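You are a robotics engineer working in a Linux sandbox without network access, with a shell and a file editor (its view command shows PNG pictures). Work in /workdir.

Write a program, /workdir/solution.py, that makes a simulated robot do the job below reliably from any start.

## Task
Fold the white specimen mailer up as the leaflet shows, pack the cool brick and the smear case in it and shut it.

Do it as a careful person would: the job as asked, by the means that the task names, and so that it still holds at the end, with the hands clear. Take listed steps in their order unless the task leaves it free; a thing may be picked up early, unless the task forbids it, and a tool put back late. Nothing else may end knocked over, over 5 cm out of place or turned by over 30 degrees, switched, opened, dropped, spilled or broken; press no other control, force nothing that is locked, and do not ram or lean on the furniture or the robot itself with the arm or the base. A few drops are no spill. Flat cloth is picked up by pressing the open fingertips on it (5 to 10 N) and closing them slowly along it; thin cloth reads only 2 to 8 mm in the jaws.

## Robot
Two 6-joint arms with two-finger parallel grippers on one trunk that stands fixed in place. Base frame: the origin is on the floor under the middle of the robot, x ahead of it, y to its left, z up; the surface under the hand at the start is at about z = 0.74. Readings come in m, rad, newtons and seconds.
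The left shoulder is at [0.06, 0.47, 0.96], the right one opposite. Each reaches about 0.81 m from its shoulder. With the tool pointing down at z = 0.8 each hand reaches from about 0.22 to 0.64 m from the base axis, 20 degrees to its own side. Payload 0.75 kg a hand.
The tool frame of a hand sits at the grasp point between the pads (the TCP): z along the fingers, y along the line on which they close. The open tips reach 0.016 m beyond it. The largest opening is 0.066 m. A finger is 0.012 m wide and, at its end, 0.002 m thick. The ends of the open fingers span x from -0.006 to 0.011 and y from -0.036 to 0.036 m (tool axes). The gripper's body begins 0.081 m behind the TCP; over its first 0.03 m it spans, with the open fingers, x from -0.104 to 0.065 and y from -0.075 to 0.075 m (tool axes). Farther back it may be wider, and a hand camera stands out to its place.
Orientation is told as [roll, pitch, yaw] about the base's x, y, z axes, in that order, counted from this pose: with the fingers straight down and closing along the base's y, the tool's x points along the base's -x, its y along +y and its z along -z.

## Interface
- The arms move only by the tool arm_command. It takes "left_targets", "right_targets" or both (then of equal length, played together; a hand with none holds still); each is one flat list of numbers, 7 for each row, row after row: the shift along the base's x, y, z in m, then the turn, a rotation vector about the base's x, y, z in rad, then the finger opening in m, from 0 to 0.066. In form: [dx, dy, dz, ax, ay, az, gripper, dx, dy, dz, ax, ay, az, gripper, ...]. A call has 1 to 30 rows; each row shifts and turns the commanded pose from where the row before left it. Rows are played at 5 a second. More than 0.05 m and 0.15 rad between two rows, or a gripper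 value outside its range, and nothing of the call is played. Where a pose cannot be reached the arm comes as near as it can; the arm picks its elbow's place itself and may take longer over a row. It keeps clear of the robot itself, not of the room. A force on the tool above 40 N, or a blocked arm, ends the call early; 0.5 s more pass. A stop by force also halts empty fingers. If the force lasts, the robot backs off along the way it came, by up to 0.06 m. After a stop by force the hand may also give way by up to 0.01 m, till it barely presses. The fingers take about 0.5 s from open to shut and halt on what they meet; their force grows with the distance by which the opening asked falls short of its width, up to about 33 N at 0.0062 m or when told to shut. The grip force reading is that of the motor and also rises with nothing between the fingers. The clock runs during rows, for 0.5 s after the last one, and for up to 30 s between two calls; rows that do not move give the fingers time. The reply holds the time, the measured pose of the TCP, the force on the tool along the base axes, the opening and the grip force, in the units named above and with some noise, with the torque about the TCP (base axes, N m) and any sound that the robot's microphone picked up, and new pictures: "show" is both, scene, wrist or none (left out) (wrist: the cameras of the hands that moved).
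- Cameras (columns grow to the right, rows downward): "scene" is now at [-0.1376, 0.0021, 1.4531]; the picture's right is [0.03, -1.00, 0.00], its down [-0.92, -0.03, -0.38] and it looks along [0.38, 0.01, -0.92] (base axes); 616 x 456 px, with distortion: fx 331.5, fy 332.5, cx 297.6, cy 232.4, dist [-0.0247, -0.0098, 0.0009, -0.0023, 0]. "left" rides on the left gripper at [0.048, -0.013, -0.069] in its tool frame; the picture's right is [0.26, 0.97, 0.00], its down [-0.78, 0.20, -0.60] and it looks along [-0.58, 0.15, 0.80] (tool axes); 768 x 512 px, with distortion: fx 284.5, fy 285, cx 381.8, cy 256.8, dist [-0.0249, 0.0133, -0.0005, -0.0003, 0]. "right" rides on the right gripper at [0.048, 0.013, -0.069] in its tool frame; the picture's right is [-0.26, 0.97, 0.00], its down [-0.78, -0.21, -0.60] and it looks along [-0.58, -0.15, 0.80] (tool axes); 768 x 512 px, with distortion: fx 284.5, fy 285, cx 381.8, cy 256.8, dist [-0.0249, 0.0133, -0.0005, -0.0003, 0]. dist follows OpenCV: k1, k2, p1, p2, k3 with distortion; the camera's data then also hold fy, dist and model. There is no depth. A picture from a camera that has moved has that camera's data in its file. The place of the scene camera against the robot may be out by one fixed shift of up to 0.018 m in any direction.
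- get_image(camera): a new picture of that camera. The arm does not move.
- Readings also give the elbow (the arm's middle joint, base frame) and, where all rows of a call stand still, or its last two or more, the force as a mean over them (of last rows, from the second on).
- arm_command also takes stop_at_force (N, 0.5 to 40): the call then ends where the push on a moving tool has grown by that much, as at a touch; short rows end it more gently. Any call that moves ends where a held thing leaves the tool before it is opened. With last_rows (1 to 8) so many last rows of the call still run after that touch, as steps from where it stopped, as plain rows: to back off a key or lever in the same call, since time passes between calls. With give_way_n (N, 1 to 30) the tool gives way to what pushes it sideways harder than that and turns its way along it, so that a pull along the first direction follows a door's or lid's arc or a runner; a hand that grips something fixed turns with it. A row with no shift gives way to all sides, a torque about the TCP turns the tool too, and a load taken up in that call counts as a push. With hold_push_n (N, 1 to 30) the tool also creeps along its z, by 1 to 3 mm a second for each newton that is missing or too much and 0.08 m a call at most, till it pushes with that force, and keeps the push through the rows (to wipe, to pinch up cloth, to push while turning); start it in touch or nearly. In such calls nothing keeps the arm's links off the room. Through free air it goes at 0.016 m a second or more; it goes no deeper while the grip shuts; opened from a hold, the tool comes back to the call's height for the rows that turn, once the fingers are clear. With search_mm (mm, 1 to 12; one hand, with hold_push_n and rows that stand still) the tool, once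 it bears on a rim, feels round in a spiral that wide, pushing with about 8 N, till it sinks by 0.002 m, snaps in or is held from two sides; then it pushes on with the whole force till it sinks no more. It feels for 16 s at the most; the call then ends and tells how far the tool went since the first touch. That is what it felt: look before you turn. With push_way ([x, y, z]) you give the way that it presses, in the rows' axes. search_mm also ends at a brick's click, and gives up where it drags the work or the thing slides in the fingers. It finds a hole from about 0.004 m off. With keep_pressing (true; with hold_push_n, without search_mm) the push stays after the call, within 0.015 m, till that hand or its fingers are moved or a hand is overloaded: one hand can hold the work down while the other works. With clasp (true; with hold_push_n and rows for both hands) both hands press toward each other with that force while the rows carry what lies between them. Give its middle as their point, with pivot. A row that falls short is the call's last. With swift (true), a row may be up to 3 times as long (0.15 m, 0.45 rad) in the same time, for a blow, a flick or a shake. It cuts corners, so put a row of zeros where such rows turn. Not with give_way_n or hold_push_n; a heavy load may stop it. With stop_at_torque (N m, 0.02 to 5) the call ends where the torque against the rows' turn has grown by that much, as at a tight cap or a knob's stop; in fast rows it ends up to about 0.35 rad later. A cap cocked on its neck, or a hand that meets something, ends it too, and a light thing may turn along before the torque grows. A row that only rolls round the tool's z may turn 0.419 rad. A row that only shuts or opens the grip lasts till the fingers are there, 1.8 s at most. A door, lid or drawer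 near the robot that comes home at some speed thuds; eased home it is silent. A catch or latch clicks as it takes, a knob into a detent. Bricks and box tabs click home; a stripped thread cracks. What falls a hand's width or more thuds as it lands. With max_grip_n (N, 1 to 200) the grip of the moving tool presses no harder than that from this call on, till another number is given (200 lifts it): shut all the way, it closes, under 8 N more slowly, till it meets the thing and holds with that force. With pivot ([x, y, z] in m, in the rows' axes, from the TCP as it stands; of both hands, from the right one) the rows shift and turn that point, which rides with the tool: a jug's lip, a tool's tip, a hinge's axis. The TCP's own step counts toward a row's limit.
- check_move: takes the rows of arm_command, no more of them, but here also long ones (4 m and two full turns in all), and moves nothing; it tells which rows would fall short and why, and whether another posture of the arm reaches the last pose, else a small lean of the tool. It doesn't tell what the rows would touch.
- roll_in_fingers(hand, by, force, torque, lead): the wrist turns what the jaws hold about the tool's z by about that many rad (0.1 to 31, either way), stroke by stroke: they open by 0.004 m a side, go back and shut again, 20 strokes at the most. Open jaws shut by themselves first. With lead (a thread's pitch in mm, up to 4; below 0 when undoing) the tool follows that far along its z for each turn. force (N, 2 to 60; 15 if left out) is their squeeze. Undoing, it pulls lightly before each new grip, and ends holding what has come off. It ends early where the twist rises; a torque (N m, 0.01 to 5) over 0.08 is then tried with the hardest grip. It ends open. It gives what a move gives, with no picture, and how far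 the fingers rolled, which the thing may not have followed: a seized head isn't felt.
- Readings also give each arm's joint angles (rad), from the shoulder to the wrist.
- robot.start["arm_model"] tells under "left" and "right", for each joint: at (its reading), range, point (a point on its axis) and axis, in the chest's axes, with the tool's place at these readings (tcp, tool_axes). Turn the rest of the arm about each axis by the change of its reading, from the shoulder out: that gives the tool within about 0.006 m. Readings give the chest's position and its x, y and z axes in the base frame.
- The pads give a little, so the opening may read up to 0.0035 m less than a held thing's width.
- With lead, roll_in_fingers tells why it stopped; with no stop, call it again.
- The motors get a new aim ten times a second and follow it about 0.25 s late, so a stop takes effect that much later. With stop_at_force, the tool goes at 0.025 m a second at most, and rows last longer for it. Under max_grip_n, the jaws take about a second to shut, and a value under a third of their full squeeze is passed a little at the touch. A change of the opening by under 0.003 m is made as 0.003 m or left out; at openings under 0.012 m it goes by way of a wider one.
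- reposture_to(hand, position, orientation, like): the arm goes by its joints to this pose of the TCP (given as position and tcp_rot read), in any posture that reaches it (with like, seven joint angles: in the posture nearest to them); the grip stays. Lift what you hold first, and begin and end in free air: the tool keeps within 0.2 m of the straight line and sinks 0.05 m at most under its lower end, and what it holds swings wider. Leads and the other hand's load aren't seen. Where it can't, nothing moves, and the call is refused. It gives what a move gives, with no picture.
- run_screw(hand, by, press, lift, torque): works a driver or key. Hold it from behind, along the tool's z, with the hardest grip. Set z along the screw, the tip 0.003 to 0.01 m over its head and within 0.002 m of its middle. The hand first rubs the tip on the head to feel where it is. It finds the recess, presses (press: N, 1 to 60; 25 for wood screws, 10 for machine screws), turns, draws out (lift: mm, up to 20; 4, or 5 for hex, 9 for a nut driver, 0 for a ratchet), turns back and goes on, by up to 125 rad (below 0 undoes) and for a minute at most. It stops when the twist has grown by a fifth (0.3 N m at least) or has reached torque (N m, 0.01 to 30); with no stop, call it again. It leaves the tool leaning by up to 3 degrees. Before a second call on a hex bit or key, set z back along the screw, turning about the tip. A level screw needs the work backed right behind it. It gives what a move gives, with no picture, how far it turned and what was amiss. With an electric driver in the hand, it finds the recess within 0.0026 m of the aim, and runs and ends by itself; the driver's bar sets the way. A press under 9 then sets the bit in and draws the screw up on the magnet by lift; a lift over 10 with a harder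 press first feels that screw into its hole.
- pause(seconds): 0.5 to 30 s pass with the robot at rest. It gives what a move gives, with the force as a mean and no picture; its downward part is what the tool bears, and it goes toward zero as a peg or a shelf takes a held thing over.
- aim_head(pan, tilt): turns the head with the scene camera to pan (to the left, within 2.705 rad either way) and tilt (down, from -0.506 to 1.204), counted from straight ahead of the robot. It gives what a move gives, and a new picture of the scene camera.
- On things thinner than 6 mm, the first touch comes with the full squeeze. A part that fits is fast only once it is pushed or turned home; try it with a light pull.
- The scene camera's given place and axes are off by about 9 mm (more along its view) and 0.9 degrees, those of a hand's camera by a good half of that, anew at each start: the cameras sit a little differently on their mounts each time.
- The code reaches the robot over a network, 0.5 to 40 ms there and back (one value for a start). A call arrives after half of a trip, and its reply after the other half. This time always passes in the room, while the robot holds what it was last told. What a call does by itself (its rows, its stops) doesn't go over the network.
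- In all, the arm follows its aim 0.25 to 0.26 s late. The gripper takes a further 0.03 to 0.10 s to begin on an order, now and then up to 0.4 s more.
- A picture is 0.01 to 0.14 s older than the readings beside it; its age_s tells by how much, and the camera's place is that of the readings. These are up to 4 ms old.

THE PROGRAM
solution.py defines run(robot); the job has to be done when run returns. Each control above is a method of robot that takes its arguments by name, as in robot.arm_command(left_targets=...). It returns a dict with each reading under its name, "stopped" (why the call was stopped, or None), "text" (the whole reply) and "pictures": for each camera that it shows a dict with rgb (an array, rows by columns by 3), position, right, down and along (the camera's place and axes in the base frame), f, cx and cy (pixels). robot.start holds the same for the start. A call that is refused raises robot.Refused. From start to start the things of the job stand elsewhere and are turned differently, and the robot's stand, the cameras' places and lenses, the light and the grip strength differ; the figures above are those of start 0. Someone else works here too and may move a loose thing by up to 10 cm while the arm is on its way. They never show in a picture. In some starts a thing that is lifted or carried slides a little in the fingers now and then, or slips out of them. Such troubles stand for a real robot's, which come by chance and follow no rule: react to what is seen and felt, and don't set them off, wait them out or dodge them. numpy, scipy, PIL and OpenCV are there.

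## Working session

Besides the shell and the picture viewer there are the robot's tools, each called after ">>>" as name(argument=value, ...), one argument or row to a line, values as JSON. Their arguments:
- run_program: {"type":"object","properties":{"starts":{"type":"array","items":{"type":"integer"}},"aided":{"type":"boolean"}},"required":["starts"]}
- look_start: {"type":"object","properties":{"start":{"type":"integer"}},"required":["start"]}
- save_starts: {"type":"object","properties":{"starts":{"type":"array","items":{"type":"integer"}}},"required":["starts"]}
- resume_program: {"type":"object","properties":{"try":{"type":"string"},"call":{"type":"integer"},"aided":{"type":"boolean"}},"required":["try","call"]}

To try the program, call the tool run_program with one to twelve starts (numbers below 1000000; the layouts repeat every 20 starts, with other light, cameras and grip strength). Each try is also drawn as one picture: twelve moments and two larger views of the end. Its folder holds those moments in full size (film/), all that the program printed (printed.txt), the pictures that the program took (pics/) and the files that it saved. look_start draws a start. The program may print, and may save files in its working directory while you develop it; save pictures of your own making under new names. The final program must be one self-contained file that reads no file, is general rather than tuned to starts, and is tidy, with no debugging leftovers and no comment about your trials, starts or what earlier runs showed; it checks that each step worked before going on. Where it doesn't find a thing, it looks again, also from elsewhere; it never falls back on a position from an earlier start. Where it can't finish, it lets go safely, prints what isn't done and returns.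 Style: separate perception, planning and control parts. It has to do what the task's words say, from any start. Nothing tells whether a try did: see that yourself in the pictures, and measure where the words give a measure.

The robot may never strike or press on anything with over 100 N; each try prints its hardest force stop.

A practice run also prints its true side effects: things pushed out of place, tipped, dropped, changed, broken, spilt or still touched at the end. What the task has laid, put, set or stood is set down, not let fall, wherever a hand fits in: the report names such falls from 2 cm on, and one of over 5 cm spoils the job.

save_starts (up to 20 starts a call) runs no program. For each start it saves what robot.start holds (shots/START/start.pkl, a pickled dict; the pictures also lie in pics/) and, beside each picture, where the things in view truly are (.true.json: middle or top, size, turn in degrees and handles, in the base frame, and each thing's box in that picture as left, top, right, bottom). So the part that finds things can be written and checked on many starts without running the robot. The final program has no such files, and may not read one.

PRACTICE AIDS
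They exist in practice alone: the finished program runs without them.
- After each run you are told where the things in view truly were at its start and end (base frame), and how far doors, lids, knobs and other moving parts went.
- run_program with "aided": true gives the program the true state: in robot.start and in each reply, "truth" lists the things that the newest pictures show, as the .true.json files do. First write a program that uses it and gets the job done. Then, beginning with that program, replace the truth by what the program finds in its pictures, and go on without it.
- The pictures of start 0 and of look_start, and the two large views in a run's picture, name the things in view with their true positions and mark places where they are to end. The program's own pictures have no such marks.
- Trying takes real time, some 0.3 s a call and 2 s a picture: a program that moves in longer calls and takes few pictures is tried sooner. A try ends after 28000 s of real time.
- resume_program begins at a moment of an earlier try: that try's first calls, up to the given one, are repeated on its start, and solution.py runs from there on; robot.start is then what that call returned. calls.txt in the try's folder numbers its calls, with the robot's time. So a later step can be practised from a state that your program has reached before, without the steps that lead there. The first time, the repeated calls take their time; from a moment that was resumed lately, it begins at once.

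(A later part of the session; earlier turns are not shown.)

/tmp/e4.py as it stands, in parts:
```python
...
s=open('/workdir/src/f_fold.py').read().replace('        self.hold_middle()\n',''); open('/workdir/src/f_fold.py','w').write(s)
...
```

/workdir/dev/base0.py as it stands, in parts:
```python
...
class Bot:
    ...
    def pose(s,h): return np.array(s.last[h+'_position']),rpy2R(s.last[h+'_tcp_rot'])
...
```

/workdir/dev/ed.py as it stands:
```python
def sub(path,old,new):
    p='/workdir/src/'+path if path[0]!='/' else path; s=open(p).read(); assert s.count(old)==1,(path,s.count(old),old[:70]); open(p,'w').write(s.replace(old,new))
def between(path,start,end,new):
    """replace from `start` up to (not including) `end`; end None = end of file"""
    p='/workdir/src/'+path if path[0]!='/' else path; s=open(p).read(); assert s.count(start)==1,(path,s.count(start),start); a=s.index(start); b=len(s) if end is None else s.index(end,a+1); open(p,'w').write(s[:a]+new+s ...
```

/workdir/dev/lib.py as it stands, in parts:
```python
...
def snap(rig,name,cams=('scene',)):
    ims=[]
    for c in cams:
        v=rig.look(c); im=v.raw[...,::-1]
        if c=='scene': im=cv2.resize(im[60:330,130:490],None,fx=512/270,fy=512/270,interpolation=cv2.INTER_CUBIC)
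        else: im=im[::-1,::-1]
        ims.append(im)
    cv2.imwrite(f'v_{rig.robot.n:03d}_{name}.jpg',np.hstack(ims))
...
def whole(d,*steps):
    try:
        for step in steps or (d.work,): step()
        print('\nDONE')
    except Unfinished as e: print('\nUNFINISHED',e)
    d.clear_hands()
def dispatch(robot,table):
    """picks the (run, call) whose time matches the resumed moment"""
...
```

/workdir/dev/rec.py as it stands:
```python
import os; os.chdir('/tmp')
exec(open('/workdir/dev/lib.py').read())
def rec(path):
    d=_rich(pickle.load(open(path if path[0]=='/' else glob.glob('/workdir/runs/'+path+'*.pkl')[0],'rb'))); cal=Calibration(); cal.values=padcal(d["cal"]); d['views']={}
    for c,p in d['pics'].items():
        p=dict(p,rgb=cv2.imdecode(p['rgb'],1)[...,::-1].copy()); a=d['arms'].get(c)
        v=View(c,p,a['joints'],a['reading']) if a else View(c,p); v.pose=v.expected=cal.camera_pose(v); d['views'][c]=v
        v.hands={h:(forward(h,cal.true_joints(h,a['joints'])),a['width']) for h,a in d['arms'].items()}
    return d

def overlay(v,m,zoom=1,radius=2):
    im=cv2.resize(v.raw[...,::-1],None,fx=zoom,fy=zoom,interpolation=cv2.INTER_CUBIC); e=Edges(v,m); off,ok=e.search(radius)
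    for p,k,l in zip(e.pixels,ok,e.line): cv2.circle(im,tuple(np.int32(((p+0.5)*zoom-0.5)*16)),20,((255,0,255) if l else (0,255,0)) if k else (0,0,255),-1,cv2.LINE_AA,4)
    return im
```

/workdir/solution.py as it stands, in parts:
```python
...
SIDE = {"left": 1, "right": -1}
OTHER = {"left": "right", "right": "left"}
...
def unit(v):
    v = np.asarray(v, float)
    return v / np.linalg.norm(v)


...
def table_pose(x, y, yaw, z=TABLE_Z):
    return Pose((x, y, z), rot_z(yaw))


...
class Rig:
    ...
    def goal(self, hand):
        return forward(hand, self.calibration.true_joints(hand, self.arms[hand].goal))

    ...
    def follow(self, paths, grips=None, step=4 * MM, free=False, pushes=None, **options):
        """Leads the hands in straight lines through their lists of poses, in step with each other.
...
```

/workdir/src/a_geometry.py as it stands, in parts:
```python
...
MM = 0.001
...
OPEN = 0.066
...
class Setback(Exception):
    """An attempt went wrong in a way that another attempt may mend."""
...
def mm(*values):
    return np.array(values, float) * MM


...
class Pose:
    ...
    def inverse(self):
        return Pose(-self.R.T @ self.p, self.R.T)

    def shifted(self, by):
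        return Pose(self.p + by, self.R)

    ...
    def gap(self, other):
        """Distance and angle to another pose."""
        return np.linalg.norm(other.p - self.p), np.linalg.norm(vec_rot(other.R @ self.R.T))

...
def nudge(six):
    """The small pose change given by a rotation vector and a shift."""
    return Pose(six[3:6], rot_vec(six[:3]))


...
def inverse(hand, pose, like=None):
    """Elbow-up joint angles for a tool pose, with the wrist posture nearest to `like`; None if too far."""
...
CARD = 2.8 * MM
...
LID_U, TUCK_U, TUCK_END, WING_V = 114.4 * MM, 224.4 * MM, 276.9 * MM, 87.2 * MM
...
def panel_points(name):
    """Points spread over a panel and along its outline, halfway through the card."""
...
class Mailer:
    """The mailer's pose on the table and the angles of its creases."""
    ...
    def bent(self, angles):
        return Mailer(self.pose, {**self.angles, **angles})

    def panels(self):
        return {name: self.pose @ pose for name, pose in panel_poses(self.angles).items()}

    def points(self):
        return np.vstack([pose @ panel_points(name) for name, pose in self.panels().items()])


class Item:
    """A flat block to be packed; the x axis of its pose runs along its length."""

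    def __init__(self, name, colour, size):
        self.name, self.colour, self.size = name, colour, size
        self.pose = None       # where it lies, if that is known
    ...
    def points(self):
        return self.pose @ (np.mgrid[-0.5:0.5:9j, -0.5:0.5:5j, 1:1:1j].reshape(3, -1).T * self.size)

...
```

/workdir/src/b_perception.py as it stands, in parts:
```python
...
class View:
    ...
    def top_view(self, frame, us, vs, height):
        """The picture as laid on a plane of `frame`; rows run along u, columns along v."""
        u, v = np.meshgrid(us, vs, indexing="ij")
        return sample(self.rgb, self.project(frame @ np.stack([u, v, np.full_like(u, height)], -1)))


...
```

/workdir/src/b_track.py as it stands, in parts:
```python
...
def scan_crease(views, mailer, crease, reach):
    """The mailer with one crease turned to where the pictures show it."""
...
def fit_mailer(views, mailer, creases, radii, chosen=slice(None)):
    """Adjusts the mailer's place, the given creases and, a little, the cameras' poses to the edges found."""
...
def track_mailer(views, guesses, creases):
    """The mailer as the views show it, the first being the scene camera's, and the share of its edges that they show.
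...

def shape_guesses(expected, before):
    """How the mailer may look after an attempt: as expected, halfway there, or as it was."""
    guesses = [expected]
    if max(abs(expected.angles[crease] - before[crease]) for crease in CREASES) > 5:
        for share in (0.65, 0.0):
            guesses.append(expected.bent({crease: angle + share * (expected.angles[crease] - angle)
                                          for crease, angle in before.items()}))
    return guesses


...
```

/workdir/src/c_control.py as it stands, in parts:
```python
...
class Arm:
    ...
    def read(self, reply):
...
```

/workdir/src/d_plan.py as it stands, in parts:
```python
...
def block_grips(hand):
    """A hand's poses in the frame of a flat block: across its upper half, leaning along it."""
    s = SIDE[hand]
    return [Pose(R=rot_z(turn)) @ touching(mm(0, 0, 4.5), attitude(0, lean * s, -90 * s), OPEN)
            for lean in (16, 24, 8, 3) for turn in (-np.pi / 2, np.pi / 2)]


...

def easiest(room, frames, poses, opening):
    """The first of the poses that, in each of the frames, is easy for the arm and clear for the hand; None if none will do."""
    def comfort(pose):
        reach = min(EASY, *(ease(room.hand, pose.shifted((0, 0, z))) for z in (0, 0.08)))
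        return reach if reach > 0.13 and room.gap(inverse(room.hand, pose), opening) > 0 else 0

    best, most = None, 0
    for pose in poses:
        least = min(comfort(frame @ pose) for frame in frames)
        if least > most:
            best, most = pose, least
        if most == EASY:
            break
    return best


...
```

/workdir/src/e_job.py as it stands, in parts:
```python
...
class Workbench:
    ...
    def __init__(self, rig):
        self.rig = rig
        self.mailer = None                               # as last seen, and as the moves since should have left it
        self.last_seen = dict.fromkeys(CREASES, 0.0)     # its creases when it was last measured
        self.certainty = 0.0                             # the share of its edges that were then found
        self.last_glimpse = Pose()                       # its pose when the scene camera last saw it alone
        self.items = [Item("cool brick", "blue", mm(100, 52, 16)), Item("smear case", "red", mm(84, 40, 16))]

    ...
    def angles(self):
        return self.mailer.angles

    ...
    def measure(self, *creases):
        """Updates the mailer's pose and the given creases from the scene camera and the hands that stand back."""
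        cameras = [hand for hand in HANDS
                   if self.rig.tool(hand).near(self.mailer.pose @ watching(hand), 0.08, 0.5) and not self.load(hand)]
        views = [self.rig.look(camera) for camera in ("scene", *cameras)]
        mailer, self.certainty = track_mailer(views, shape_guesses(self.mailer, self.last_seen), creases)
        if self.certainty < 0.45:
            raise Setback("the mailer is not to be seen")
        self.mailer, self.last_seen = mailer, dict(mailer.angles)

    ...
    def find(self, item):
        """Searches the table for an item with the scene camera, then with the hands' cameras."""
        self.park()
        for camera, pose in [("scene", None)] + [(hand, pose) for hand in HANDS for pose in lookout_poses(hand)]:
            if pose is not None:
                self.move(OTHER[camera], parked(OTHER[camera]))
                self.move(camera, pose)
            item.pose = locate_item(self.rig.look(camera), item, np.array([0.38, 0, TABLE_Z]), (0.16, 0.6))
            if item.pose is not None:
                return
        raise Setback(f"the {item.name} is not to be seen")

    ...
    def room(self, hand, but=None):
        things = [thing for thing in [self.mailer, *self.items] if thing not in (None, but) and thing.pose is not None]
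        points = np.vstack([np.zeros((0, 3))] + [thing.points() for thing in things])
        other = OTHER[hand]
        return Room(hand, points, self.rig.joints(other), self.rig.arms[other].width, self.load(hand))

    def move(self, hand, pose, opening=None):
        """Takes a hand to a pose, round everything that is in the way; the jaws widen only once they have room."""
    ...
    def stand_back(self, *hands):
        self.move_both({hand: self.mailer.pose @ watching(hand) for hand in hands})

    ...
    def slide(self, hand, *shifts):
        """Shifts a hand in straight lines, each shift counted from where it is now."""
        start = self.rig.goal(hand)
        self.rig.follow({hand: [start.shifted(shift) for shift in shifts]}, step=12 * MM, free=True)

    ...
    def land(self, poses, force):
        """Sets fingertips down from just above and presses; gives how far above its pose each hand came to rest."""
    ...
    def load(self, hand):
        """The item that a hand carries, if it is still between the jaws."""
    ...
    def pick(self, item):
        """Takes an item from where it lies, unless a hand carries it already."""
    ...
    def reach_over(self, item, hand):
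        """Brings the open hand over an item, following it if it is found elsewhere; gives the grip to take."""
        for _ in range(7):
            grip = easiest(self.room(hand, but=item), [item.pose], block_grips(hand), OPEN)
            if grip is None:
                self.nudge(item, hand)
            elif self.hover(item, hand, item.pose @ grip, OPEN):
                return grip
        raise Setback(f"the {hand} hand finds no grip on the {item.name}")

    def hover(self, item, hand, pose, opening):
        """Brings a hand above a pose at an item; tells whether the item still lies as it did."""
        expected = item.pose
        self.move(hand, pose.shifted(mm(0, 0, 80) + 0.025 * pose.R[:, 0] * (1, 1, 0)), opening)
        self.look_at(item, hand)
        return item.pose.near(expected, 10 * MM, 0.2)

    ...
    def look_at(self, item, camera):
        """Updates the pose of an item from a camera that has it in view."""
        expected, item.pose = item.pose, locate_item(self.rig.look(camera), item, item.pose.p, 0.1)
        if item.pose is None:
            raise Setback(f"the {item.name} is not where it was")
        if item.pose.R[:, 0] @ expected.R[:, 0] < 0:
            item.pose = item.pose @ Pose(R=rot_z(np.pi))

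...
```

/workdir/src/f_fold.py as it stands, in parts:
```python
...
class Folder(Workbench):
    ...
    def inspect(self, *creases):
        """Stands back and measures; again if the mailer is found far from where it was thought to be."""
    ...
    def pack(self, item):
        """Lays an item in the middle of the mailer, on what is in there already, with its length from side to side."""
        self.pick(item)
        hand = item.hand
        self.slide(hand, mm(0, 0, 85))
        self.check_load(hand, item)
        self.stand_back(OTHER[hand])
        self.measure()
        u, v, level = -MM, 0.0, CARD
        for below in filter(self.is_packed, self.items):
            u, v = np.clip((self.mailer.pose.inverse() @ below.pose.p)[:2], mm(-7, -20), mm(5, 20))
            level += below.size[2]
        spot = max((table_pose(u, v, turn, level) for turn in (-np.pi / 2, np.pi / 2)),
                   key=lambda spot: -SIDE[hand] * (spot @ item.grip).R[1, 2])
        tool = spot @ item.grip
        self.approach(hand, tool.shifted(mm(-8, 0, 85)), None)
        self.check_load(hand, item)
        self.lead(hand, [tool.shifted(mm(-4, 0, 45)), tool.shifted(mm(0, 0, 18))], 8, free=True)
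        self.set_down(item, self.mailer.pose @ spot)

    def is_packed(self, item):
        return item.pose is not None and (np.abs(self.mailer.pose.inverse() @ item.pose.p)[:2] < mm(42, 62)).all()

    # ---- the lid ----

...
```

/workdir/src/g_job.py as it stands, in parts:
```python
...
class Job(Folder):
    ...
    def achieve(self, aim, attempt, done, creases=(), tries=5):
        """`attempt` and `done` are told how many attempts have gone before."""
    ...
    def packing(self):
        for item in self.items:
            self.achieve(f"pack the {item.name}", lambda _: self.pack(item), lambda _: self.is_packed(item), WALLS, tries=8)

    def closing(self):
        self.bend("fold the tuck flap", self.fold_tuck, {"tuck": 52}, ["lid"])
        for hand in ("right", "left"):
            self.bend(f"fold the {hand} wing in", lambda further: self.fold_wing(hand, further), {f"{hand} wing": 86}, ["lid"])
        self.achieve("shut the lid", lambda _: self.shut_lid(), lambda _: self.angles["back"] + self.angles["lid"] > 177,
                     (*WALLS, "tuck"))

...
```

View /tmp/a.png

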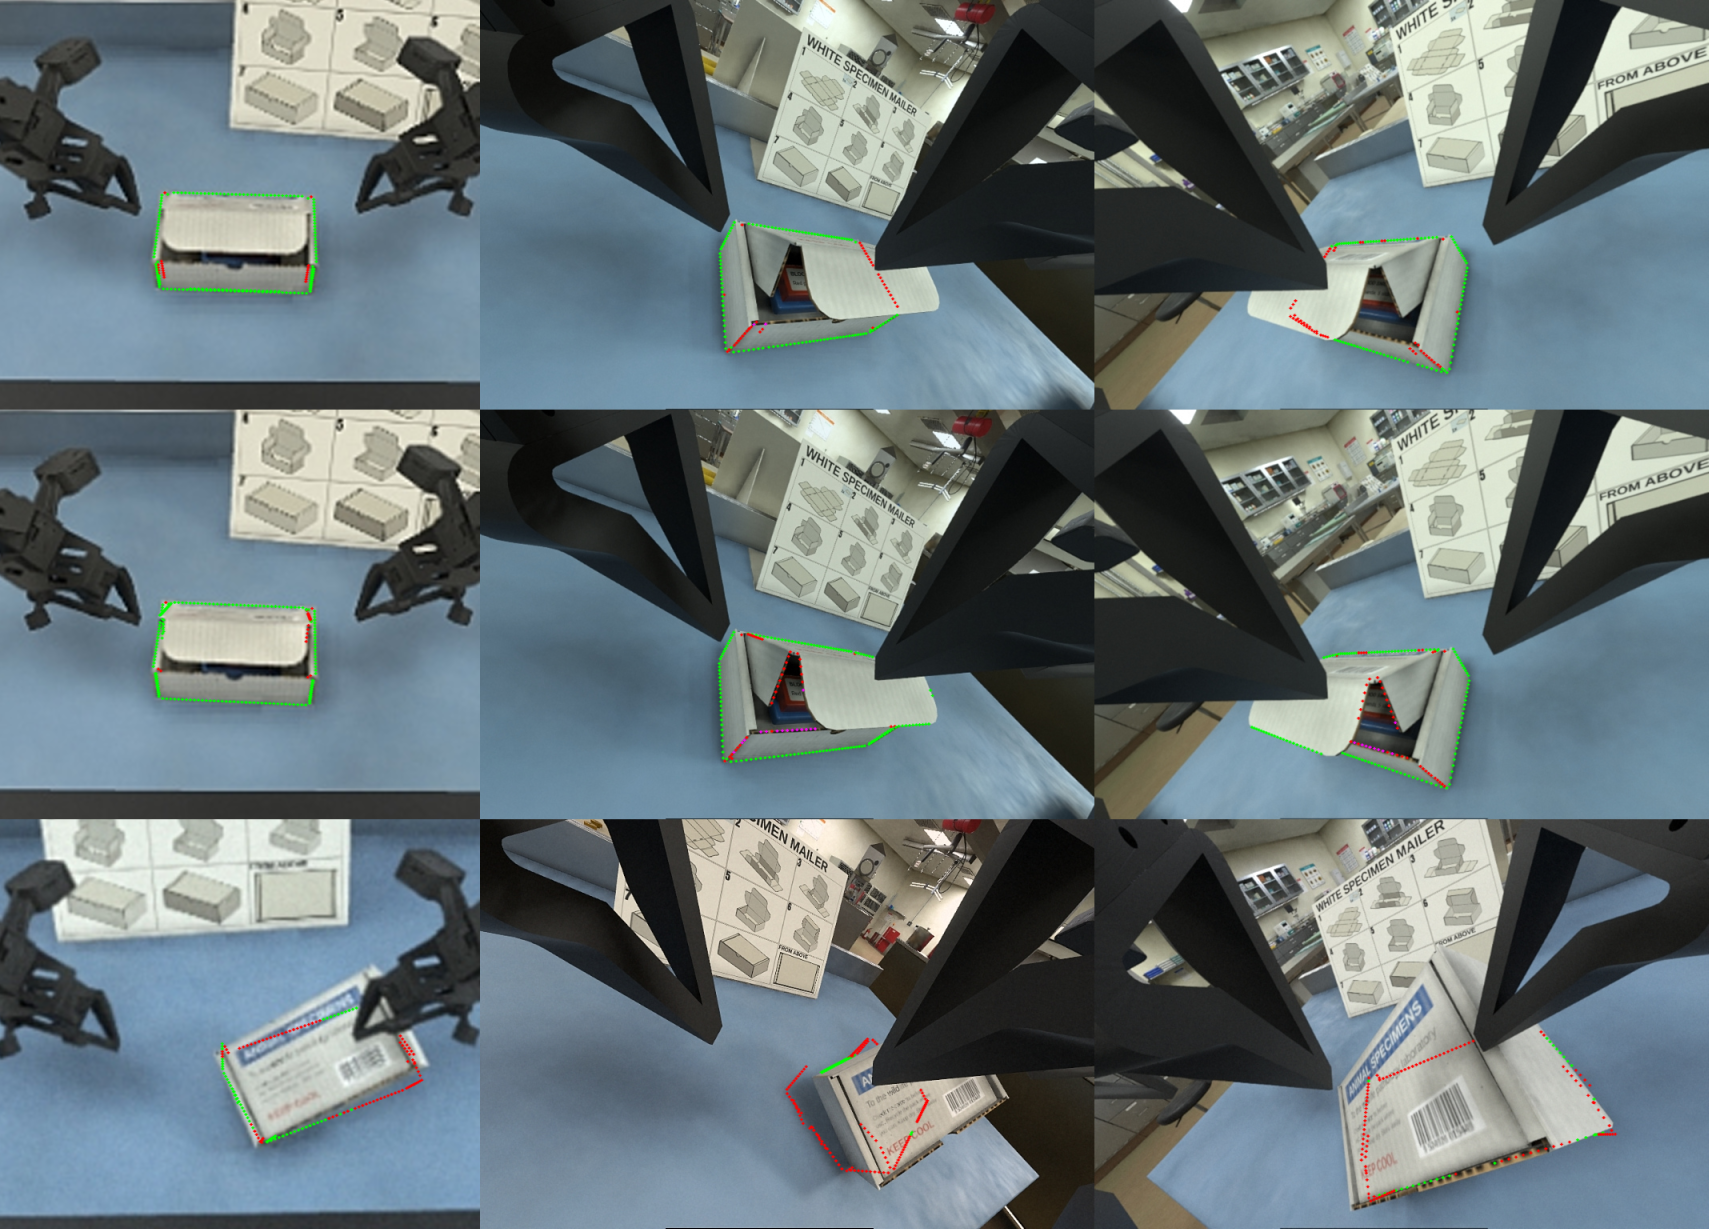

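```bash
cd /workdir && python3 - <<'E'
exec(open('dev/ed.py').read())
sub('b_track.py','''def shape_guesses(expected, before):''','''def settle_lid(views, mailer):
    """Corrects a lid that seems to be down, and so has no outline of its own.

    It lies where the two hands' views agree on its print; if they nowhere do, it has sprung half open.
    """
    us, vs = np.arange(LID_U + 45 * MM, TUCK_U - 8 * MM, MM), np.arange(-0.07, 0.07, MM)

    def agreement(shape):
        greys = [np.log(view.top_view(shape.panels()["lid"], us, vs, 0).mean(-1) + 30) for view in views[1:]]
        prints = [np.clip(grey - cv2.GaussianBlur(grey, (0, 0), 4), -0.15, 0.15).ravel() for grey in greys]
        return prints[0] @ prints[1] / (np.prod(np.linalg.norm(prints, axis=1)) + 1e-6)

    best = max((mailer.bent({"lid": angle}) for angle in np.arange(64, 98, 0.5)), key=agreement)
    if agreement(best) > 0.3:
        return best
    mailer = mailer.bent({"lid": 50, "tuck": 66})
    for crease in ("lid", "tuck", "lid"):
        mailer = scan_crease(views, mailer, crease, 9)
    return fit_mailer(views, mailer, ["lid", "tuck"], (8, 6, 4, 3, 2))


def shape_guesses(expected, before):''')
sub('e_job.py','''        self.mailer, self.last_seen = mailer, dict(mailer.angles)''','''        if mailer.angles["lid"] > 64 and len(cameras) == 2:
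            mailer = settle_lid(views, mailer)
        self.mailer, self.last_seen = mailer, dict(mailer.angles)''')
sub('g_job.py','self.angles["lid"] > 177','self.angles["lid"] > 179')
E
cat > /tmp/t.py <<'E'
exec(open('/workdir/dev/rec.py').read())
import time
for f in ('071_start3/m_654','074_start3/m_667','087_start14/m_565','070_start1/m_439','108_start212/m_643','094_start216/m_604'):
    d=rec(f); V=[d['views'][c] for c in ('scene','left','right')]
    m0=Mailer(d['prior']['pose'],d['prior']['angles'])
    m,cert=track_mailer(V,shape_guesses(m0,d.get('before') or {**m0.angles,'lid':-30,'tuck':63}),('front','back','lid','tuck'))
    t=time.time(); m=settle_lid(V,m)
    print(f,{c:(round(float(m.angles[c]),1),d['A'].get(c)) for c in ('back','lid','tuck')},round(time.time()-t,2))
E
python3 /tmp/t.py; grep -l "slip" runs/*/printed.txt | tail -30;  grep -h -o ".\{0,60\}slip.\{0,60\}" runs/0[89]*/printed.txt | tail -30; grep -H Setback runs/09[45]*/printed.txt runs/08[67]*/printed.txt | sed -E 's/<[^>]*>//g' | cut -c1-220
```

```text
071_start3/m_654 {'back': (92.9, 91.1), 'lid': (46.2, 49.2), 'tuck': (58.7, 55.3)} 0.64
074_start3/m_667 {'back': (92.8, 91.0), 'lid': (46.7, 49.6), 'tuck': (59.1, 56.3)} 0.63
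087_start14/m_565 {'back': (92.2, 91.3), 'lid': (90.0, 91.1), 'tuck': (89.1, 88.5)} 0.1
070_start1/m_439 {'back': (91.7, 91.3), 'lid': (90.5, 91.1), 'tuck': (88.5, 88.5)} 0.1
108_start212/m_643 {'back': (90.4, 89.3), 'lid': (83.5, 84.5), 'tuck': (111.0, 94.1)} 0.1
094_start216/m_604 {'back': (92.1, 91.3), 'lid': (90.5, 91.1), 'tuck': (85.9, 88.5)} 0.11
runs/071_start16/printed.txt
runs/071_start3/printed.txt
runs/073_start16/printed.txt
runs/074_start3/printed.txt
runs/079_start16/printed.txt
runs/080_start16/printed.txt
runs/082_start0/printed.txt
runs/082_start4/printed.txt
runs/082_start7/printed.txt
runs/086_start1/printed.txt
runs/086_start13/printed.txt
runs/086_start15/printed.txt
runs/086_start8/printed.txt
runs/087_start11/printed.txt
runs/087_start5/printed.txt
runs/087_start6/printed.txt
runs/087_start9/printed.txt
runs/089_start127/printed.txt
runs/091_start127/printed.txt
runs/092_start127/printed.txt
runs/093_start127/printed.txt
runs/094_start201/printed.txt
runs/094_start208/printed.txt
runs/094_start212/printed.txt
runs/094_start213/printed.txt
runs/094_start215/printed.txt
runs/094_start216/printed.txt
runs/096_start302/printed.txt
runs/096_start314/printed.txt
runs/105_start314/printed.txt
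@376 latch right wall: z -0.4, <386 rslip> <403 click, click> #410 414 5 1° front=87 back=88 lid=-31 
@395 latch left wall: z 0.1, <406 lslip> <412 click, click> #419 400 -7 -2° front=89 back=90 lid=-3
@560 shut lid: z -0.5, <572 lslip> #584 395 -3 -1° front=89 back=92 lid=91 tuck=86;
@406 latch left wall: z -0.8, <417 lslip> <423 click, click> #430 391 -9 -4° front=89 back=90 lid=-3
@518 fold right wing in: <535 rslip> #546 394 -5 -0° lid=-33 RW=93;
@515 fold left wing in: <532 lslip> #543 397 -4 -2° lid=-32 LW=93;
@543 shut lid: z -0.7, <555 lslip> #567 398 -4 -2° front=89 back=92 lid=91 tuck=86;
 <360 rslip>
 <389 rslip>
 <365 rslip>
 <381 rslip>
 <394 rslip>
@403 latch right wall: z -0.3, squared 85/55/80 F14, <415 rslip> half 89/54/105 F3, gripped 90/61/118 F1, #450 417 21 -3° f
t wall: #725 408 1 -0°; z 0.2, squared 90/100/23 F16, <738 lslip> half 90/99/57 F4, gripped 90/72/108 F-1, <749 click, click
@336 latch right wall: z -0.1, squared 88/93/40 F16, <349 rslip> half 89/96/58 F3, gripped 90/69/111 F0, <360 click, click>
@417 latch left wall: #429 402 -2 0°; z -0.5, <439 lslip> squared 88/98/34 F15, <443 lslip> half 89/98/57 F3, <448 l
slip> gripped 90/69/111 F2, <455 click, click> #462 400 -3 0° fr
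@359 latch right wall: z -0.5, <369 rslip> squared 89/98/34 F14, half 89/98/58 F5, gripped 90/69/105 
@570 fold right wing in: <586 rslip> <588 rslip> #599 393 -9 -2° lid=-34 RW=91;
@318 latch right wall: z 0.4, squared 89/98/33 F17, <331 rslip> half 89/98/57 F3, gripped 90/70/110 F0, <342 click, click>
 wall: #410 404 1 -0°; z -0.2, squared 90/100/26 F16, <423 lslip> <424 lslip> half 90/99/59 F4, <429 lslip> gripped 90/74/10
@557 fold left wing in: <574 lslip> #585 395 -3 -2° lid=-34 LW=91;
wall: z -0.1, squared 90/99/30 F16, half 89/98/60 F2, <383 rslip> gripped 90/70/110 F0, <391 click, click> #398 406 7 0° fro
@447 latch left wall: z -0.1, squared 90/99/31 F16, <460 lslip> <461 lslip> half 89/98/60 F4, gripped 90/71/103 F0, <472 c
@347 latch right wall: z -0.8, squared 89/96/37 F17, <360 rslip> <361 rslip> half 89/98/57 F4, gripped 90/72/101 F-0, <372 
t wall: #440 406 1 -0°; z -0.2, squared 90/99/31 F16, <454 lslip> half 89/98/59 F3, gripped 90/72/100 F-1, <465 click, click
@319 latch right wall: z 0.1, squared 89/97/36 F17, <332 rslip> half 89/98/59 F4, <336 rslip> <337 rslip> gripped 90/70/11
@576 shut lid: z -0.2, <588 lslip> <589 lslip> #604 393 0 1° front=89 back=92 lid=91 tuck=86;
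atch: z -0.8, squared 88/97/37 F15, half 89/98/57 F3, <377 rslip> gripped 90/72/108 F-0, <385 click, click> #392 413 9 1° fr
@303 latch: z 0.2, squared 90/100/28 F16, <316 rslip> half 90/99/58 F4, <321 rslip> gripped 90/70/110 F-0, <328 
runs/094_start201/printed.txt:@475 pack cool brick: #477 3mm 1°;Setback while trying to pack the cool brick: the cool brick is not in the jaws
runs/094_start207/printed.txt:@529 fold tuck flap: #541 392 1 -1°;Setback while trying to fold the tuck flap: the right hand does not hold the card
runs/094_start207/printed.txt:@557 fold tuck flap AGAIN:Setback while trying to fold the tuck flap: the right hand does not hold the card
runs/094_start213/printed.txt:@67 set smear case aside: #69 3mm 8°;Setback while trying to set the smear case aside: the smear case is not in the jaws
runs/095_start300/printed.txt:Setback while trying to pack the cool brick: the cool brick is not in the jaws
runs/095_start300/printed.txt:Setback while trying to pack the smear case: the smear case is not in the jaws
runs/095_start302/printed.txt:Setback while trying to set the cool brick aside: the cool brick is not in the jaws
runs/086_start14/printed.txt:@100 crease back wall AGAIN:Setback while trying to crease the back wall: the mailer was moved
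runs/086_start14/printed.txt:@108 crease back wall AGAIN:Setback while trying to crease the back wall: the mailer was moved
runs/086_start14/printed.txt:@116 crease back wall AGAIN:Setback while trying to crease the back wall: the mailer was moved
runs/086_start14/printed.txt:@124 crease back wall AGAIN:Setback while trying to crease the back wall: the mailer was moved
runs/086_start14/printed.txt:@132 crease back wall AGAIN:Setback while trying to crease the back wall: the mailer was moved
runs/086_start14/printed.txt:@140 crease back wall AGAIN:Setback while trying to crease the back wall: the mailer was moved
runs/086_start14/printed.txt:@148 crease back wall AGAIN:Setback while trying to crease the back wall: the mailer was moved
runs/086_start14/printed.txt:@156 crease back wall AGAIN:Setback while trying to crease the back wall: the mailer was moved
runs/086_start8/printed.txt:@52 set cool brick aside: #54 1mm 1°; z -0.9, #61 59mm 0°; #64 1mm 0°; z -0.8, #71 56mm 1°; #74 0mm 2°; z 0.1, #81 60mm 2°; #84 1mm 2°; z -0.9,Setback while trying to set the cool brick aside:
runs/086_start8/printed.txt:@547 pack cool brick: #549 60mm 2°; #552 0mm 1°; z -1.5, #560 56mm 1°; #563 2mm 3°; z -0.7, #570 58mm 1°; #573 1mm 1°; z -2.1, #581 55mm 1°;Setback while trying to pack the cool brick: the lef
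runs/087_start11/printed.txt:@69 crease back wall: z -0.5 -0.2, #81 314 18 -16° c0.84; z -1.3 -0.0, #94 307 19 -15° c0.84; z -0.4, #100 308 19 -15° back=0 lid=-0; z 1.1,Setback while trying to crease the back wall: the m
runs/087_start2/printed.txt:@66 crease back wall: z -0.9 -0.8, #79 311 17 -16°; z -0.9, #85 312 17 -16° back=0 lid=-0; z 0.3,Setback while trying to crease the back wall: the mailer is not to be seen
runs/087_start2/printed.txt:@101 crease back wall AGAIN: z -0.8, #107 309 20 -17° back=1 lid=-1; z 0.3,Setback while trying to crease the back wall: the mailer is not to be seen
```

```bash
cd /workdir && cp -r src snaps/s083 && python3 - <<'E'
exec(open('dev/ed.py').read())
sub('a_geometry.py','''    def points(self):
        return np.vstack([pose @ panel_points(name) for name, pose in self.panels().items()])
''','''    def points(self):
        return np.vstack([pose @ panel_points(name) for name, pose in self.panels().items()])

    def holds(self, item, clearance=-0.025):
        """Whether an item lies between the finished walls, at least so far from them."""
        if item.pose is None or self.angles["left outer"] < 80:
            return False
        return (np.abs(self.pose.inverse() @ item.points())[:, :2] < mm(54, 89) - clearance).all()
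''')
sub('d_plan.py','def easiest(room, frames, poses, opening):','def easiest(room, frames, poses, opening, gap=0.0):')
sub('d_plan.py','room.gap(inverse(room.hand, pose), opening) > 0 else 0','room.gap(inverse(room.hand, pose), opening) > gap else 0')
sub('e_job.py','''        self.items = [Item("cool brick"''','''        self.stack_top = np.array([-MM, 0, CARD])        # where in the mailer the next item is to lie
        self.items = [Item("cool brick"''')
sub('e_job.py','''            if item.pose is not None:
                return
        raise Setback(f"the {item.name} is not to be seen")''','''            if self.mailer.holds(item):
                item.pose = item.pose.shifted((0, 0, self.stack_top[2]))
                self.look_at(item, camera)
            if item.pose is not None:
                return
        raise Setback(f"the {item.name} is not to be seen")''')
sub('e_job.py','''            grip = easiest(self.room(hand, but=item), [item.pose], block_grips(hand), OPEN)
            if grip is None:
                self.nudge(item, hand)
            elif self.hover(item, hand, item.pose @ grip, OPEN):''','''            opening, gap = (item.size[1] + 10 * MM, -7 * MM) if self.mailer.holds(item) else (OPEN, 0.0)
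            grip = easiest(self.room(hand, but=item), [item.pose], block_grips(hand), opening, gap)
            if grip is None:
                self.nudge(item, hand)
            elif self.hover(item, hand, item.pose @ grip, opening):''')
E
grep -n "def nudge(self" -A16 src/e_job.py; cat dev/x_shove.py | head -50; cat dev/probe.py; sed -n 1,240p src/c_control.py
```

```text
309:    def nudge(self, item, hand):
310-        """Drags an item that lies too cramped for the jaws toward open table, with a fingertip on its top."""
311-        touch = easiest(self.room(hand, but=item), [Pose()], fingertip_poses(hand, item), 0.0)
312-        if touch is None:
313-            item.pose = None
314-            raise Setback(f"the {hand} hand cannot get at the {item.name}")
315-        if not self.hover(item, hand, touch, 0.0):
316-            return
317-        way = unit(((0.38, 0.4 * SIDE[hand], 0) - item.pose.p) * (1, 1, 0))
318-        self.land({hand: touch}, 5)
319-        self.rig.follow({hand: [self.rig.goal(hand).shifted(0.06 * way)]}, step=5 * MM, pushes={hand: 2 * way - (0, 0, 5)})
320-        item.pose = item.pose.shifted(0.06 * way)
321-        self.lift_off(hand)
322-
323-    def look_at(self, item, camera):
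324-        """Updates the pose of an item from a camera that has it in view."""
325-        expected, item.pose = item.pose, locate_item(self.rig.look(camera), item, item.pose.p, 0.1)
exec(open('/workdir/dev/lib.py').read())
def shove(d,dx,dy,turn):
    old=d.mailer.pose; goal=old.shifted((dx,dy,0))@Pose(R=rot_z(np.radians(turn)))
    (d.drag if d.angles['left outer']<10 else d.carry)(goal)
    d.move_both({h:old@watching(h) for h in HANDS}); d.mailer.pose=old; print('shoved')
def A(d): shove(d,0.02,0.09,10); whole(d,d.walls)
def B(d): shove(d,-0.05,-0.08,-8); whole(d,d.ears)
def C(d): shove(d,0.0,0.09,0); whole(d,lambda:d.side('right'))
def Dd(d): shove(d,-0.03,0.09,10); whole(d,d.packing)
def E(d): shove(d,0.03,-0.09,-10); whole(d,d.closing)
def run(robot):
    dispatch(robot,{('096_start314',145):A,('096_start314',203):B,('096_start314',303):C,('094_start212',476):Dd,('094_start212',585):E})
exec(open('/workdir/dev/lib.py').read())
def run(robot):
    A={};O={}; ims=[]; B=None
    for c in ('scene','left','right'):
        r=robot.get_image(camera=c); a,o=truth(r); A.update(a); O.update(o)
        if 'box' in o and B is None: B=TB(r)
        im=np.asarray(r['pictures'][c]['rgb'])[...,::-1]
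        ims.append(cv2.resize(im[130:290,230:410],(576,512),interpolation=cv2.INTER_CUBIC) if c=='scene' else im[::-1,::-1])
    cv2.imwrite('probe.png',np.hstack(ims))
    print({short(k):v for k,v in A.items()}); print('box',B.p*1000,np.degrees(yaw_of(B)))
    s=robot.start
    for n in ('cool brick','smear case'):
        if n in O: print(n,(B.inverse()@np.array(O[n]['centre'])*1000).round(),O[n].get('yaw'),O[n].get('tilt'))
    for h in HANDS:
        T=Pose(s[h+'_position'],Rotation.from_euler('xyz',s[h+'_tcp_rot']).as_matrix()@FINGERS_DOWN)
        print(h,'tip',(B.inverse()@T@TIP)*1000,'F',s[h+'_contact_force'],'w',s[h+'_width'],'gf',s[h+'_grip_force'])
    print(s['stopped'])


# ======================================================================================
# Control
# ======================================================================================

MOVING_JOINTS = [0, 1, 3, 4, 5, 6]
MOST_ROWS = 30


class Arm:
    """One soft arm: where it is, what it was last told, and how far its joints trail their command."""

    SAG = np.array([0, 2.6, 2.0, 0, 3.0, 0]) * 1e-3            # rad for each N m of weight
    DRAG = np.array([2.5, 3.2, 4.0, 2.6, 3.6, 3.2]) * 1e-3     # rad, against the joint's motion
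    STIFFNESS = np.array([60.0, 260, 210, 30, 60, 10])         # N m for each rad
    GIVE = 0.2                                                 # share of the strain that the joints really move
    DRAG_BY_LOAD = np.array([0, 1.4, 1.05, 0, 0, 0]) * 1e-3

    def __init__(self, hand, reply):
        self.hand = hand
        self.read(reply)
        self.aim = self.reading
        self.grip = OPEN
        self.sense = np.zeros(6)
        self.restart()

    def read(self, reply):
        def value(name):
            return np.array(reply[f"{self.hand}_{name}"], float)

        self.reading = Pose(value("position"), Rotation.from_euler("xyz", value("tcp_rot")).as_matrix() @ FINGERS_DOWN)
        coarse = value("joint angles")[MOVING_JOINTS]
        off = forward(self.hand, coarse)
        error = np.r_[(self.reading.p - off.p) / 0.1e-3, vec_rot(self.reading.R @ off.R.T) / 0.5e-3]
        slopes = jacobian(self.hand, coarse) / np.array([0.1e-3] * 3 + [0.5e-3] * 3)[:, None]
        self.joints = coarse + np.linalg.solve(slopes.T @ slopes + np.eye(6) / 1.5e-3 ** 2, slopes.T @ error)
        self.width, self.force = float(value("width")), value("contact_force")

    def lead(self, q, sense):
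        """How far the command must be ahead of joint angles q that are moving in that sense."""
        load = weight_torques(self.hand, q)
        return -self.SAG * load + (self.DRAG + self.DRAG_BY_LOAD * np.abs(load)) * sense

    def softness(self):
        """How far the fingertips sink for each newton of a downward push that nothing bears."""
        return (jacobian(self.hand, self.joints, TIP)[2] ** 2 / self.STIFFNESS).sum()

    def commands(self, joint_path, pushes):
        """The aims that make the joints follow the path while the fingertips push with the given forces."""
        aims = []
        self.travel = np.zeros(6)
        self.holding &= np.allclose(joint_path[-1], self.goal, atol=1e-4)
        for q, push in zip(joint_path, pushes):
            strain = jacobian(self.hand, q, TIP)[:3].T @ push / self.STIFFNESS
            moved = q + self.GIVE * strain - self.turning_point
            going = (np.abs(moved) > 1.2e-3) | (moved * self.sense > 0)
            sense = np.where(going, np.sign(moved), self.sense)
            self.travel = np.where(sense == self.sense, self.travel, 0) + np.abs(moved) * going
            self.turning_point, self.sense = self.turning_point + moved * going, sense
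            aims.append(forward(self.hand, q + self.lead(q, self.sense) + strain))
            self.goal, self.push = q, np.array(push, float)
        return aims

    def restart(self):
        """Plans the next move from where the arm is, not from where it was sent."""
        self.goal, self.turning_point, self.push, self.holding = self.joints, self.joints, np.zeros(3), False

    def halt(self):
        """After a stop the command is the pose then measured, under which the arm has since sagged."""
        load = weight_torques(self.hand, self.joints)
        sagged = np.maximum(self.SAG * np.abs(load) - 0.5 * (self.DRAG + self.DRAG_BY_LOAD * np.abs(load)), 0)
        self.aim = forward(self.hand, self.joints - np.sign(load) * sagged)

    def learn(self):
        """After a move through free air, corrects the record of the command by where the arm came to rest."""
        told = inverse(self.hand, self.aim, self.joints)
        implied = self.joints + self.lead(self.joints, self.sense)
        if told is None or abs(self.joints[4]) < 0.15:
            self.aim = self.aim.toward(forward(self.hand, implied), 0.5)
        else:
            missed = implied - told
            trust = np.where((self.travel > 6e-3) | (np.abs(missed) > 0.012), 0.85, 0.4)
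            self.aim = forward(self.hand, told + trust * missed)
        self.restart()


class Rig:
    """The robot's two arms and its cameras, in true coordinates."""

    def __init__(self, robot):
        self.robot = robot
        self.reply = robot.start
        self.calibration = Calibration()
        self.arms = {hand: Arm(hand, robot.start) for hand in HANDS}
        self.sounds = []

    def take(self, reply):
        self.reply = reply
        for heard in re.findall(r"heard: (.*)", reply["text"]):
            self.sounds += heard.split(", ")
        for arm in self.arms.values():
            arm.read(reply)

    def joints(self, hand):
        return self.calibration.true_joints(hand, self.arms[hand].joints)

    def tool(self, hand):
        return forward(hand, self.joints(hand))

    def goal(self, hand):
        return forward(hand, self.calibration.true_joints(hand, self.arms[hand].goal))

    def look(self, camera):
        picture = self.robot.get_image(camera=camera)["pictures"][camera]
        arm = self.arms.get(camera)
        view = View(camera, picture, arm.joints, arm.reading) if arm else View(camera, picture)
        view.pose = view.expected = self.calibration.camera_pose(view)
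        view.hands = {hand: (self.tool(hand), self.arms[hand].width) for hand in HANDS}
        return view

    def solve_path(self, hand, poses):
        path, q = [], self.joints(hand)
        for pose in poses:
            q = inverse(hand, pose, q)
            if q is None or joint_margin(self.calibration.read_joints(hand, q)) < 0.02:
                raise Setback(f"the {hand} hand cannot reach {np.round(pose.p, 3)}")
            path.append(q)
        return path

    def play(self, joint_paths, grips=None, free=True, pushes=None, **options):
        """Plays paths of true joint angles, one entry a row; `grips` holds an opening or one for each row."""
        count = max(len(path) for path in joint_paths.values())
        rows = {}
        for hand, path in joint_paths.items():
            arm = self.arms[hand]
            path = [self.calibration.read_joints(hand, q) for q in path]
            grip = np.atleast_1d((grips or {}).get(hand, arm.grip))
            aims = arm.commands(path, np.broadcast_to((pushes or {}).get(hand, np.zeros(3)), (len(path), 3)))
            rows[hand] = [(aims[min(k, len(aims) - 1)], grip[min(k, len(grip) - 1)]) for k in range(count)]
        self.run_rows(rows, options)
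        if free:
            for hand in joint_paths:
                self.arms[hand].learn()

    def run_rows(self, rows, options):
        """Sends rows of (aim, opening), going on after stops that mean no harm."""
        stops = 0
        while len(next(iter(rows.values()))):
            rows = self.within_limits(rows)
            count = len(next(iter(rows.values())))
            resting = {hand: [(arm.aim, arm.grip)] * count for hand, arm in self.arms.items() if hand not in rows}
            before = {hand: arm.reading for hand, arm in self.arms.items()}
            played = MOST_ROWS
            trouble = self.send({hand: part[:played] for hand, part in rows.items()}, options)
            if trouble:
                stop = re.search(r"row (\d+) \((left|right) hand\)", trouble)
                stops += 1 if "held thing left" in trouble else 4
                if stop is None or stops > 12 or not self.harmless(trouble, stop.group(2), before):
                    for arm in self.arms.values():
                        arm.restart()
                    raise Setback(trouble.split(";")[0])
                played, rows = int(stop.group(1)) - 1, {**rows, **resting}
            rows = {hand: part[played:] for hand, part in rows.items()}

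    def harmless(self, trouble, hand, before):
        """Whether a stop came of card slipping between the jaws, or of a jolt to a hand that only holds the work down."""
        arm = self.arms[hand]
        jolt = "force on the tool" in trouble and arm.holding and arm.reading.near(before[hand], 4 * MM, 0.03)
        return jolt or "held thing left" in trouble

    def within_limits(self, rows):
        """Splits rows that are too long for the robot."""
        split = {hand: [] for hand in rows}
        before = {hand: self.arms[hand].aim for hand in rows}
        for step in zip(*rows.values()):
            step = dict(zip(rows, step))
            parts = max(int(np.max(np.divide(before[hand].gap(aim), (0.048, 0.145)))) + 1
                        for hand, (aim, _) in step.items())
            for hand, (aim, grip) in step.items():
                split[hand] += [(before[hand].toward(aim, (k + 1) / parts), grip) for k in range(parts)]
                before[hand] = aim
        return split

    def send(self, rows, options):
        """Sends one call's rows, and gives the reason if they were not played as asked."""
        targets, last = {}, {}
        for hand, part in rows.items():
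            flat, before = [], self.arms[hand].aim
            for aim, grip in part:
                flat += [*(aim.p - before.p), *vec_rot(aim.R @ before.R.T), np.clip(grip, 0, OPEN)]
                before = aim
            targets[f"{hand}_targets"], last[hand] = [float(x) for x in flat], (before, float(flat[-1]))
        try:
            self.take(self.robot.arm_command(show="none", **targets, **options))
        except self.robot.Refused as refusal:
            return f"a move was refused: {refusal}"
        for hand in rows:
            self.arms[hand].aim, self.arms[hand].grip = last[hand]
        short = [hand for hand in rows if f"{hand} hand out of reach" in self.reply["text"]]
        for hand in HANDS if self.reply["stopped"] else short:
            self.arms[hand].halt()
        return self.reply["stopped"] or (f"the {short[0]} hand fell short" if short else None)

    def follow(self, paths, grips=None, step=4 * MM, free=False, pushes=None, **options):
        """Leads the hands in straight lines through their lists of poses, in step with each other.

        `grips` and `pushes` hold one value for a hand, or one for each of its poses.
        """
        count = max(len(path) for path in paths.values())

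        def padded(values):
            return list(values) + [values[-1]] * (count - len(values))

        knots = {hand: [(self.goal(hand), self.arms[hand].grip, self.arms[hand].push)] + list(zip(
            padded(path), padded(np.atleast_1d((grips or {}).get(hand, self.arms[hand].grip))),
            padded(np.reshape((pushes or {}).get(hand, np.zeros(3)), (-1, 3))))) for hand, path in paths.items()}
        dense = {hand: [] for hand in paths}
        for k in range(count):
            parts = max(int(np.max(np.divide(own[k][0].gap(own[k + 1][0]), (step, min(0.13, 9 * step))))) + 1
                        for own in knots.values())
            for hand, own in knots.items():
                (pose, grip, push), (next_pose, next_grip, next_push) = own[k:k + 2]
                dense[hand] += [(pose.toward(next_pose, s), grip + s * (next_grip - grip), push + s * (next_push - push))
                                for s in np.arange(1, parts + 1) / parts]
        self.play({hand: self.solve_path(hand, [row[0] for row in rows]) for hand, rows in dense.items()},
                  {hand: [row[1] for row in rows] for hand, rows in dense.items()}, free,
                  {hand: [row[2] for row in rows] for hand, rows in dense.items()}, **options)

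    def swing(self, hand, joint_path, openings):
        """Swings a hand through free air along a path of joint angles, easing into its end."""
        tail = [joint_path[-2] + share * (joint_path[-1] - joint_path[-2]) for share in (0.7, 1.0)]
        self.play({hand: joint_path[1:-1] + tail}, {hand: openings})

    def grip(self, openings, rows=3, **options):
        self.run_rows({hand: [(self.arms[hand].aim, width)] * rows for hand, width in openings.items()}, options)
```

```bash
cd /workdir && python3 - <<'E'
exec(open('dev/ed.py').read())
sub('e_job.py','''        """Drags an item that lies too cramped for the jaws toward open table, with a fingertip on its top."""''','''        """Drags an item that lies too cramped for the jaws toward open table or the mailer's middle, by a fingertip."""''')
sub('e_job.py','''        way = unit(((0.38, 0.4 * SIDE[hand], 0) - item.pose.p) * (1, 1, 0))
        self.land({hand: touch}, 5)
        self.rig.follow({hand: [self.rig.goal(hand).shifted(0.06 * way)]}, step=5 * MM, pushes={hand: 2 * way - (0, 0, 5)})
        item.pose = item.pose.shifted(0.06 * way)
''','''        goal = self.mailer.pose @ self.stack_top if self.mailer.holds(item) else (0.38, 0.4 * SIDE[hand], 0)
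        way = unit((goal - item.pose.p) * (1, 1, 0))
        shift = min(0.06, (goal - item.pose.p) @ way) * way
        self.land({hand: touch}, 5)
        self.rig.follow({hand: [self.rig.goal(hand).shifted(shift)]}, step=5 * MM, pushes={hand: 2 * way - (0, 0, 5)})
        item.pose = item.pose.shifted(shift)
''')
sub('f_fold.py','''        u, v, level = -MM, 0.0, CARD
        for below in filter(self.is_packed, self.items):
            u, v = np.clip((self.mailer.pose.inverse() @ below.pose.p)[:2], mm(-7, -20), mm(5, 20))
            level += below.size[2]
''','''        u, v, level = np.clip(self.stack_top, mm(-7, -20, 0), mm(5, 20, 60))
''')
sub('f_fold.py','''    def is_packed(self, item):
        return item.pose is not None and (np.abs(self.mailer.pose.inverse() @ item.pose.p)[:2] < mm(42, 62)).all()

''','')
sub('g_job.py','''            self.achieve(f"pack the {item.name}", lambda _: self.pack(item), lambda _: self.is_packed(item), WALLS, tries=8)
''','''            self.achieve(f"pack the {item.name}", lambda _: self.pack(item), lambda _: self.mailer.holds(item, 5 * MM),
                         WALLS, tries=8)
            self.stack_top, item.pose = self.mailer.pose.inverse() @ item.points().mean(0), None
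''')
E
cat > dev/x_drop.py <<'E'
exec(open('/workdir/dev/lib.py').read())
def dropping(d,k,du,dv,turn):
    item=d.items[k]
    if k:
        d.stack_top=d.mailer.pose.inverse()@d.items[0].points().mean(0); d.items[0].pose=None
    d.pick(item); h=item.hand; d.slide(h,mm(0,0,85)); d.stand_back(OTHER[h])
    spot=max((table_pose(du*MM,dv*MM,t+np.radians(turn),d.stack_top[2]) for t in (-np.pi/2,np.pi/2)),key=lambda s:-SIDE[h]*(s@item.grip).R[1,2])
    d.move(h,d.mailer.pose@(spot@item.grip).shifted(mm(0,0,85)))
    d.rig.grip({h:OPEN},max_grip_n=200); d.rig.grip({h:0.0}); d.load(h); print('dropped',d.rig.robot.n)
    snap(d.rig,'drop',('scene',h))
    d.inspect(*WALLS)
    d.items=[item]
    whole(d,d.packing)
    snap(d.rig,'end')
def run(robot):
    dispatch(robot,{('094_start212',456):lambda d:dropping(d,0,-20,30,15),('094_start212',476):lambda d:dropping(d,1,-16,-35,10)})
E
cp dev/stub.py solution.py && python3 dev/dry.py 2>&1 | grep -E "hand|platform|leaflet|table|margin|pitch|reach |dry|Error|line|UNF|DONE" | tail; cp dev/x_drop.py solution.py
```

```text
  ! hold:212 land:189 left platform 5
  ! land:192 press:186 left platform 4
  ! crease_front:167 lift_off:236 left platform 4
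  ! <lambda>:75 shut_lid:561 left platform -2
UNFINISHED shut the lid
dry ok 435 calls 9.8 s
```

```bash
cd /workdir && grep -n "track_mailer\|measure" dev/dry.py
```

```text
33:Dev.measure=Dev.confirm_place=Dev.look_at=Dev.st=Dev.note=lambda *a,**k:None
```

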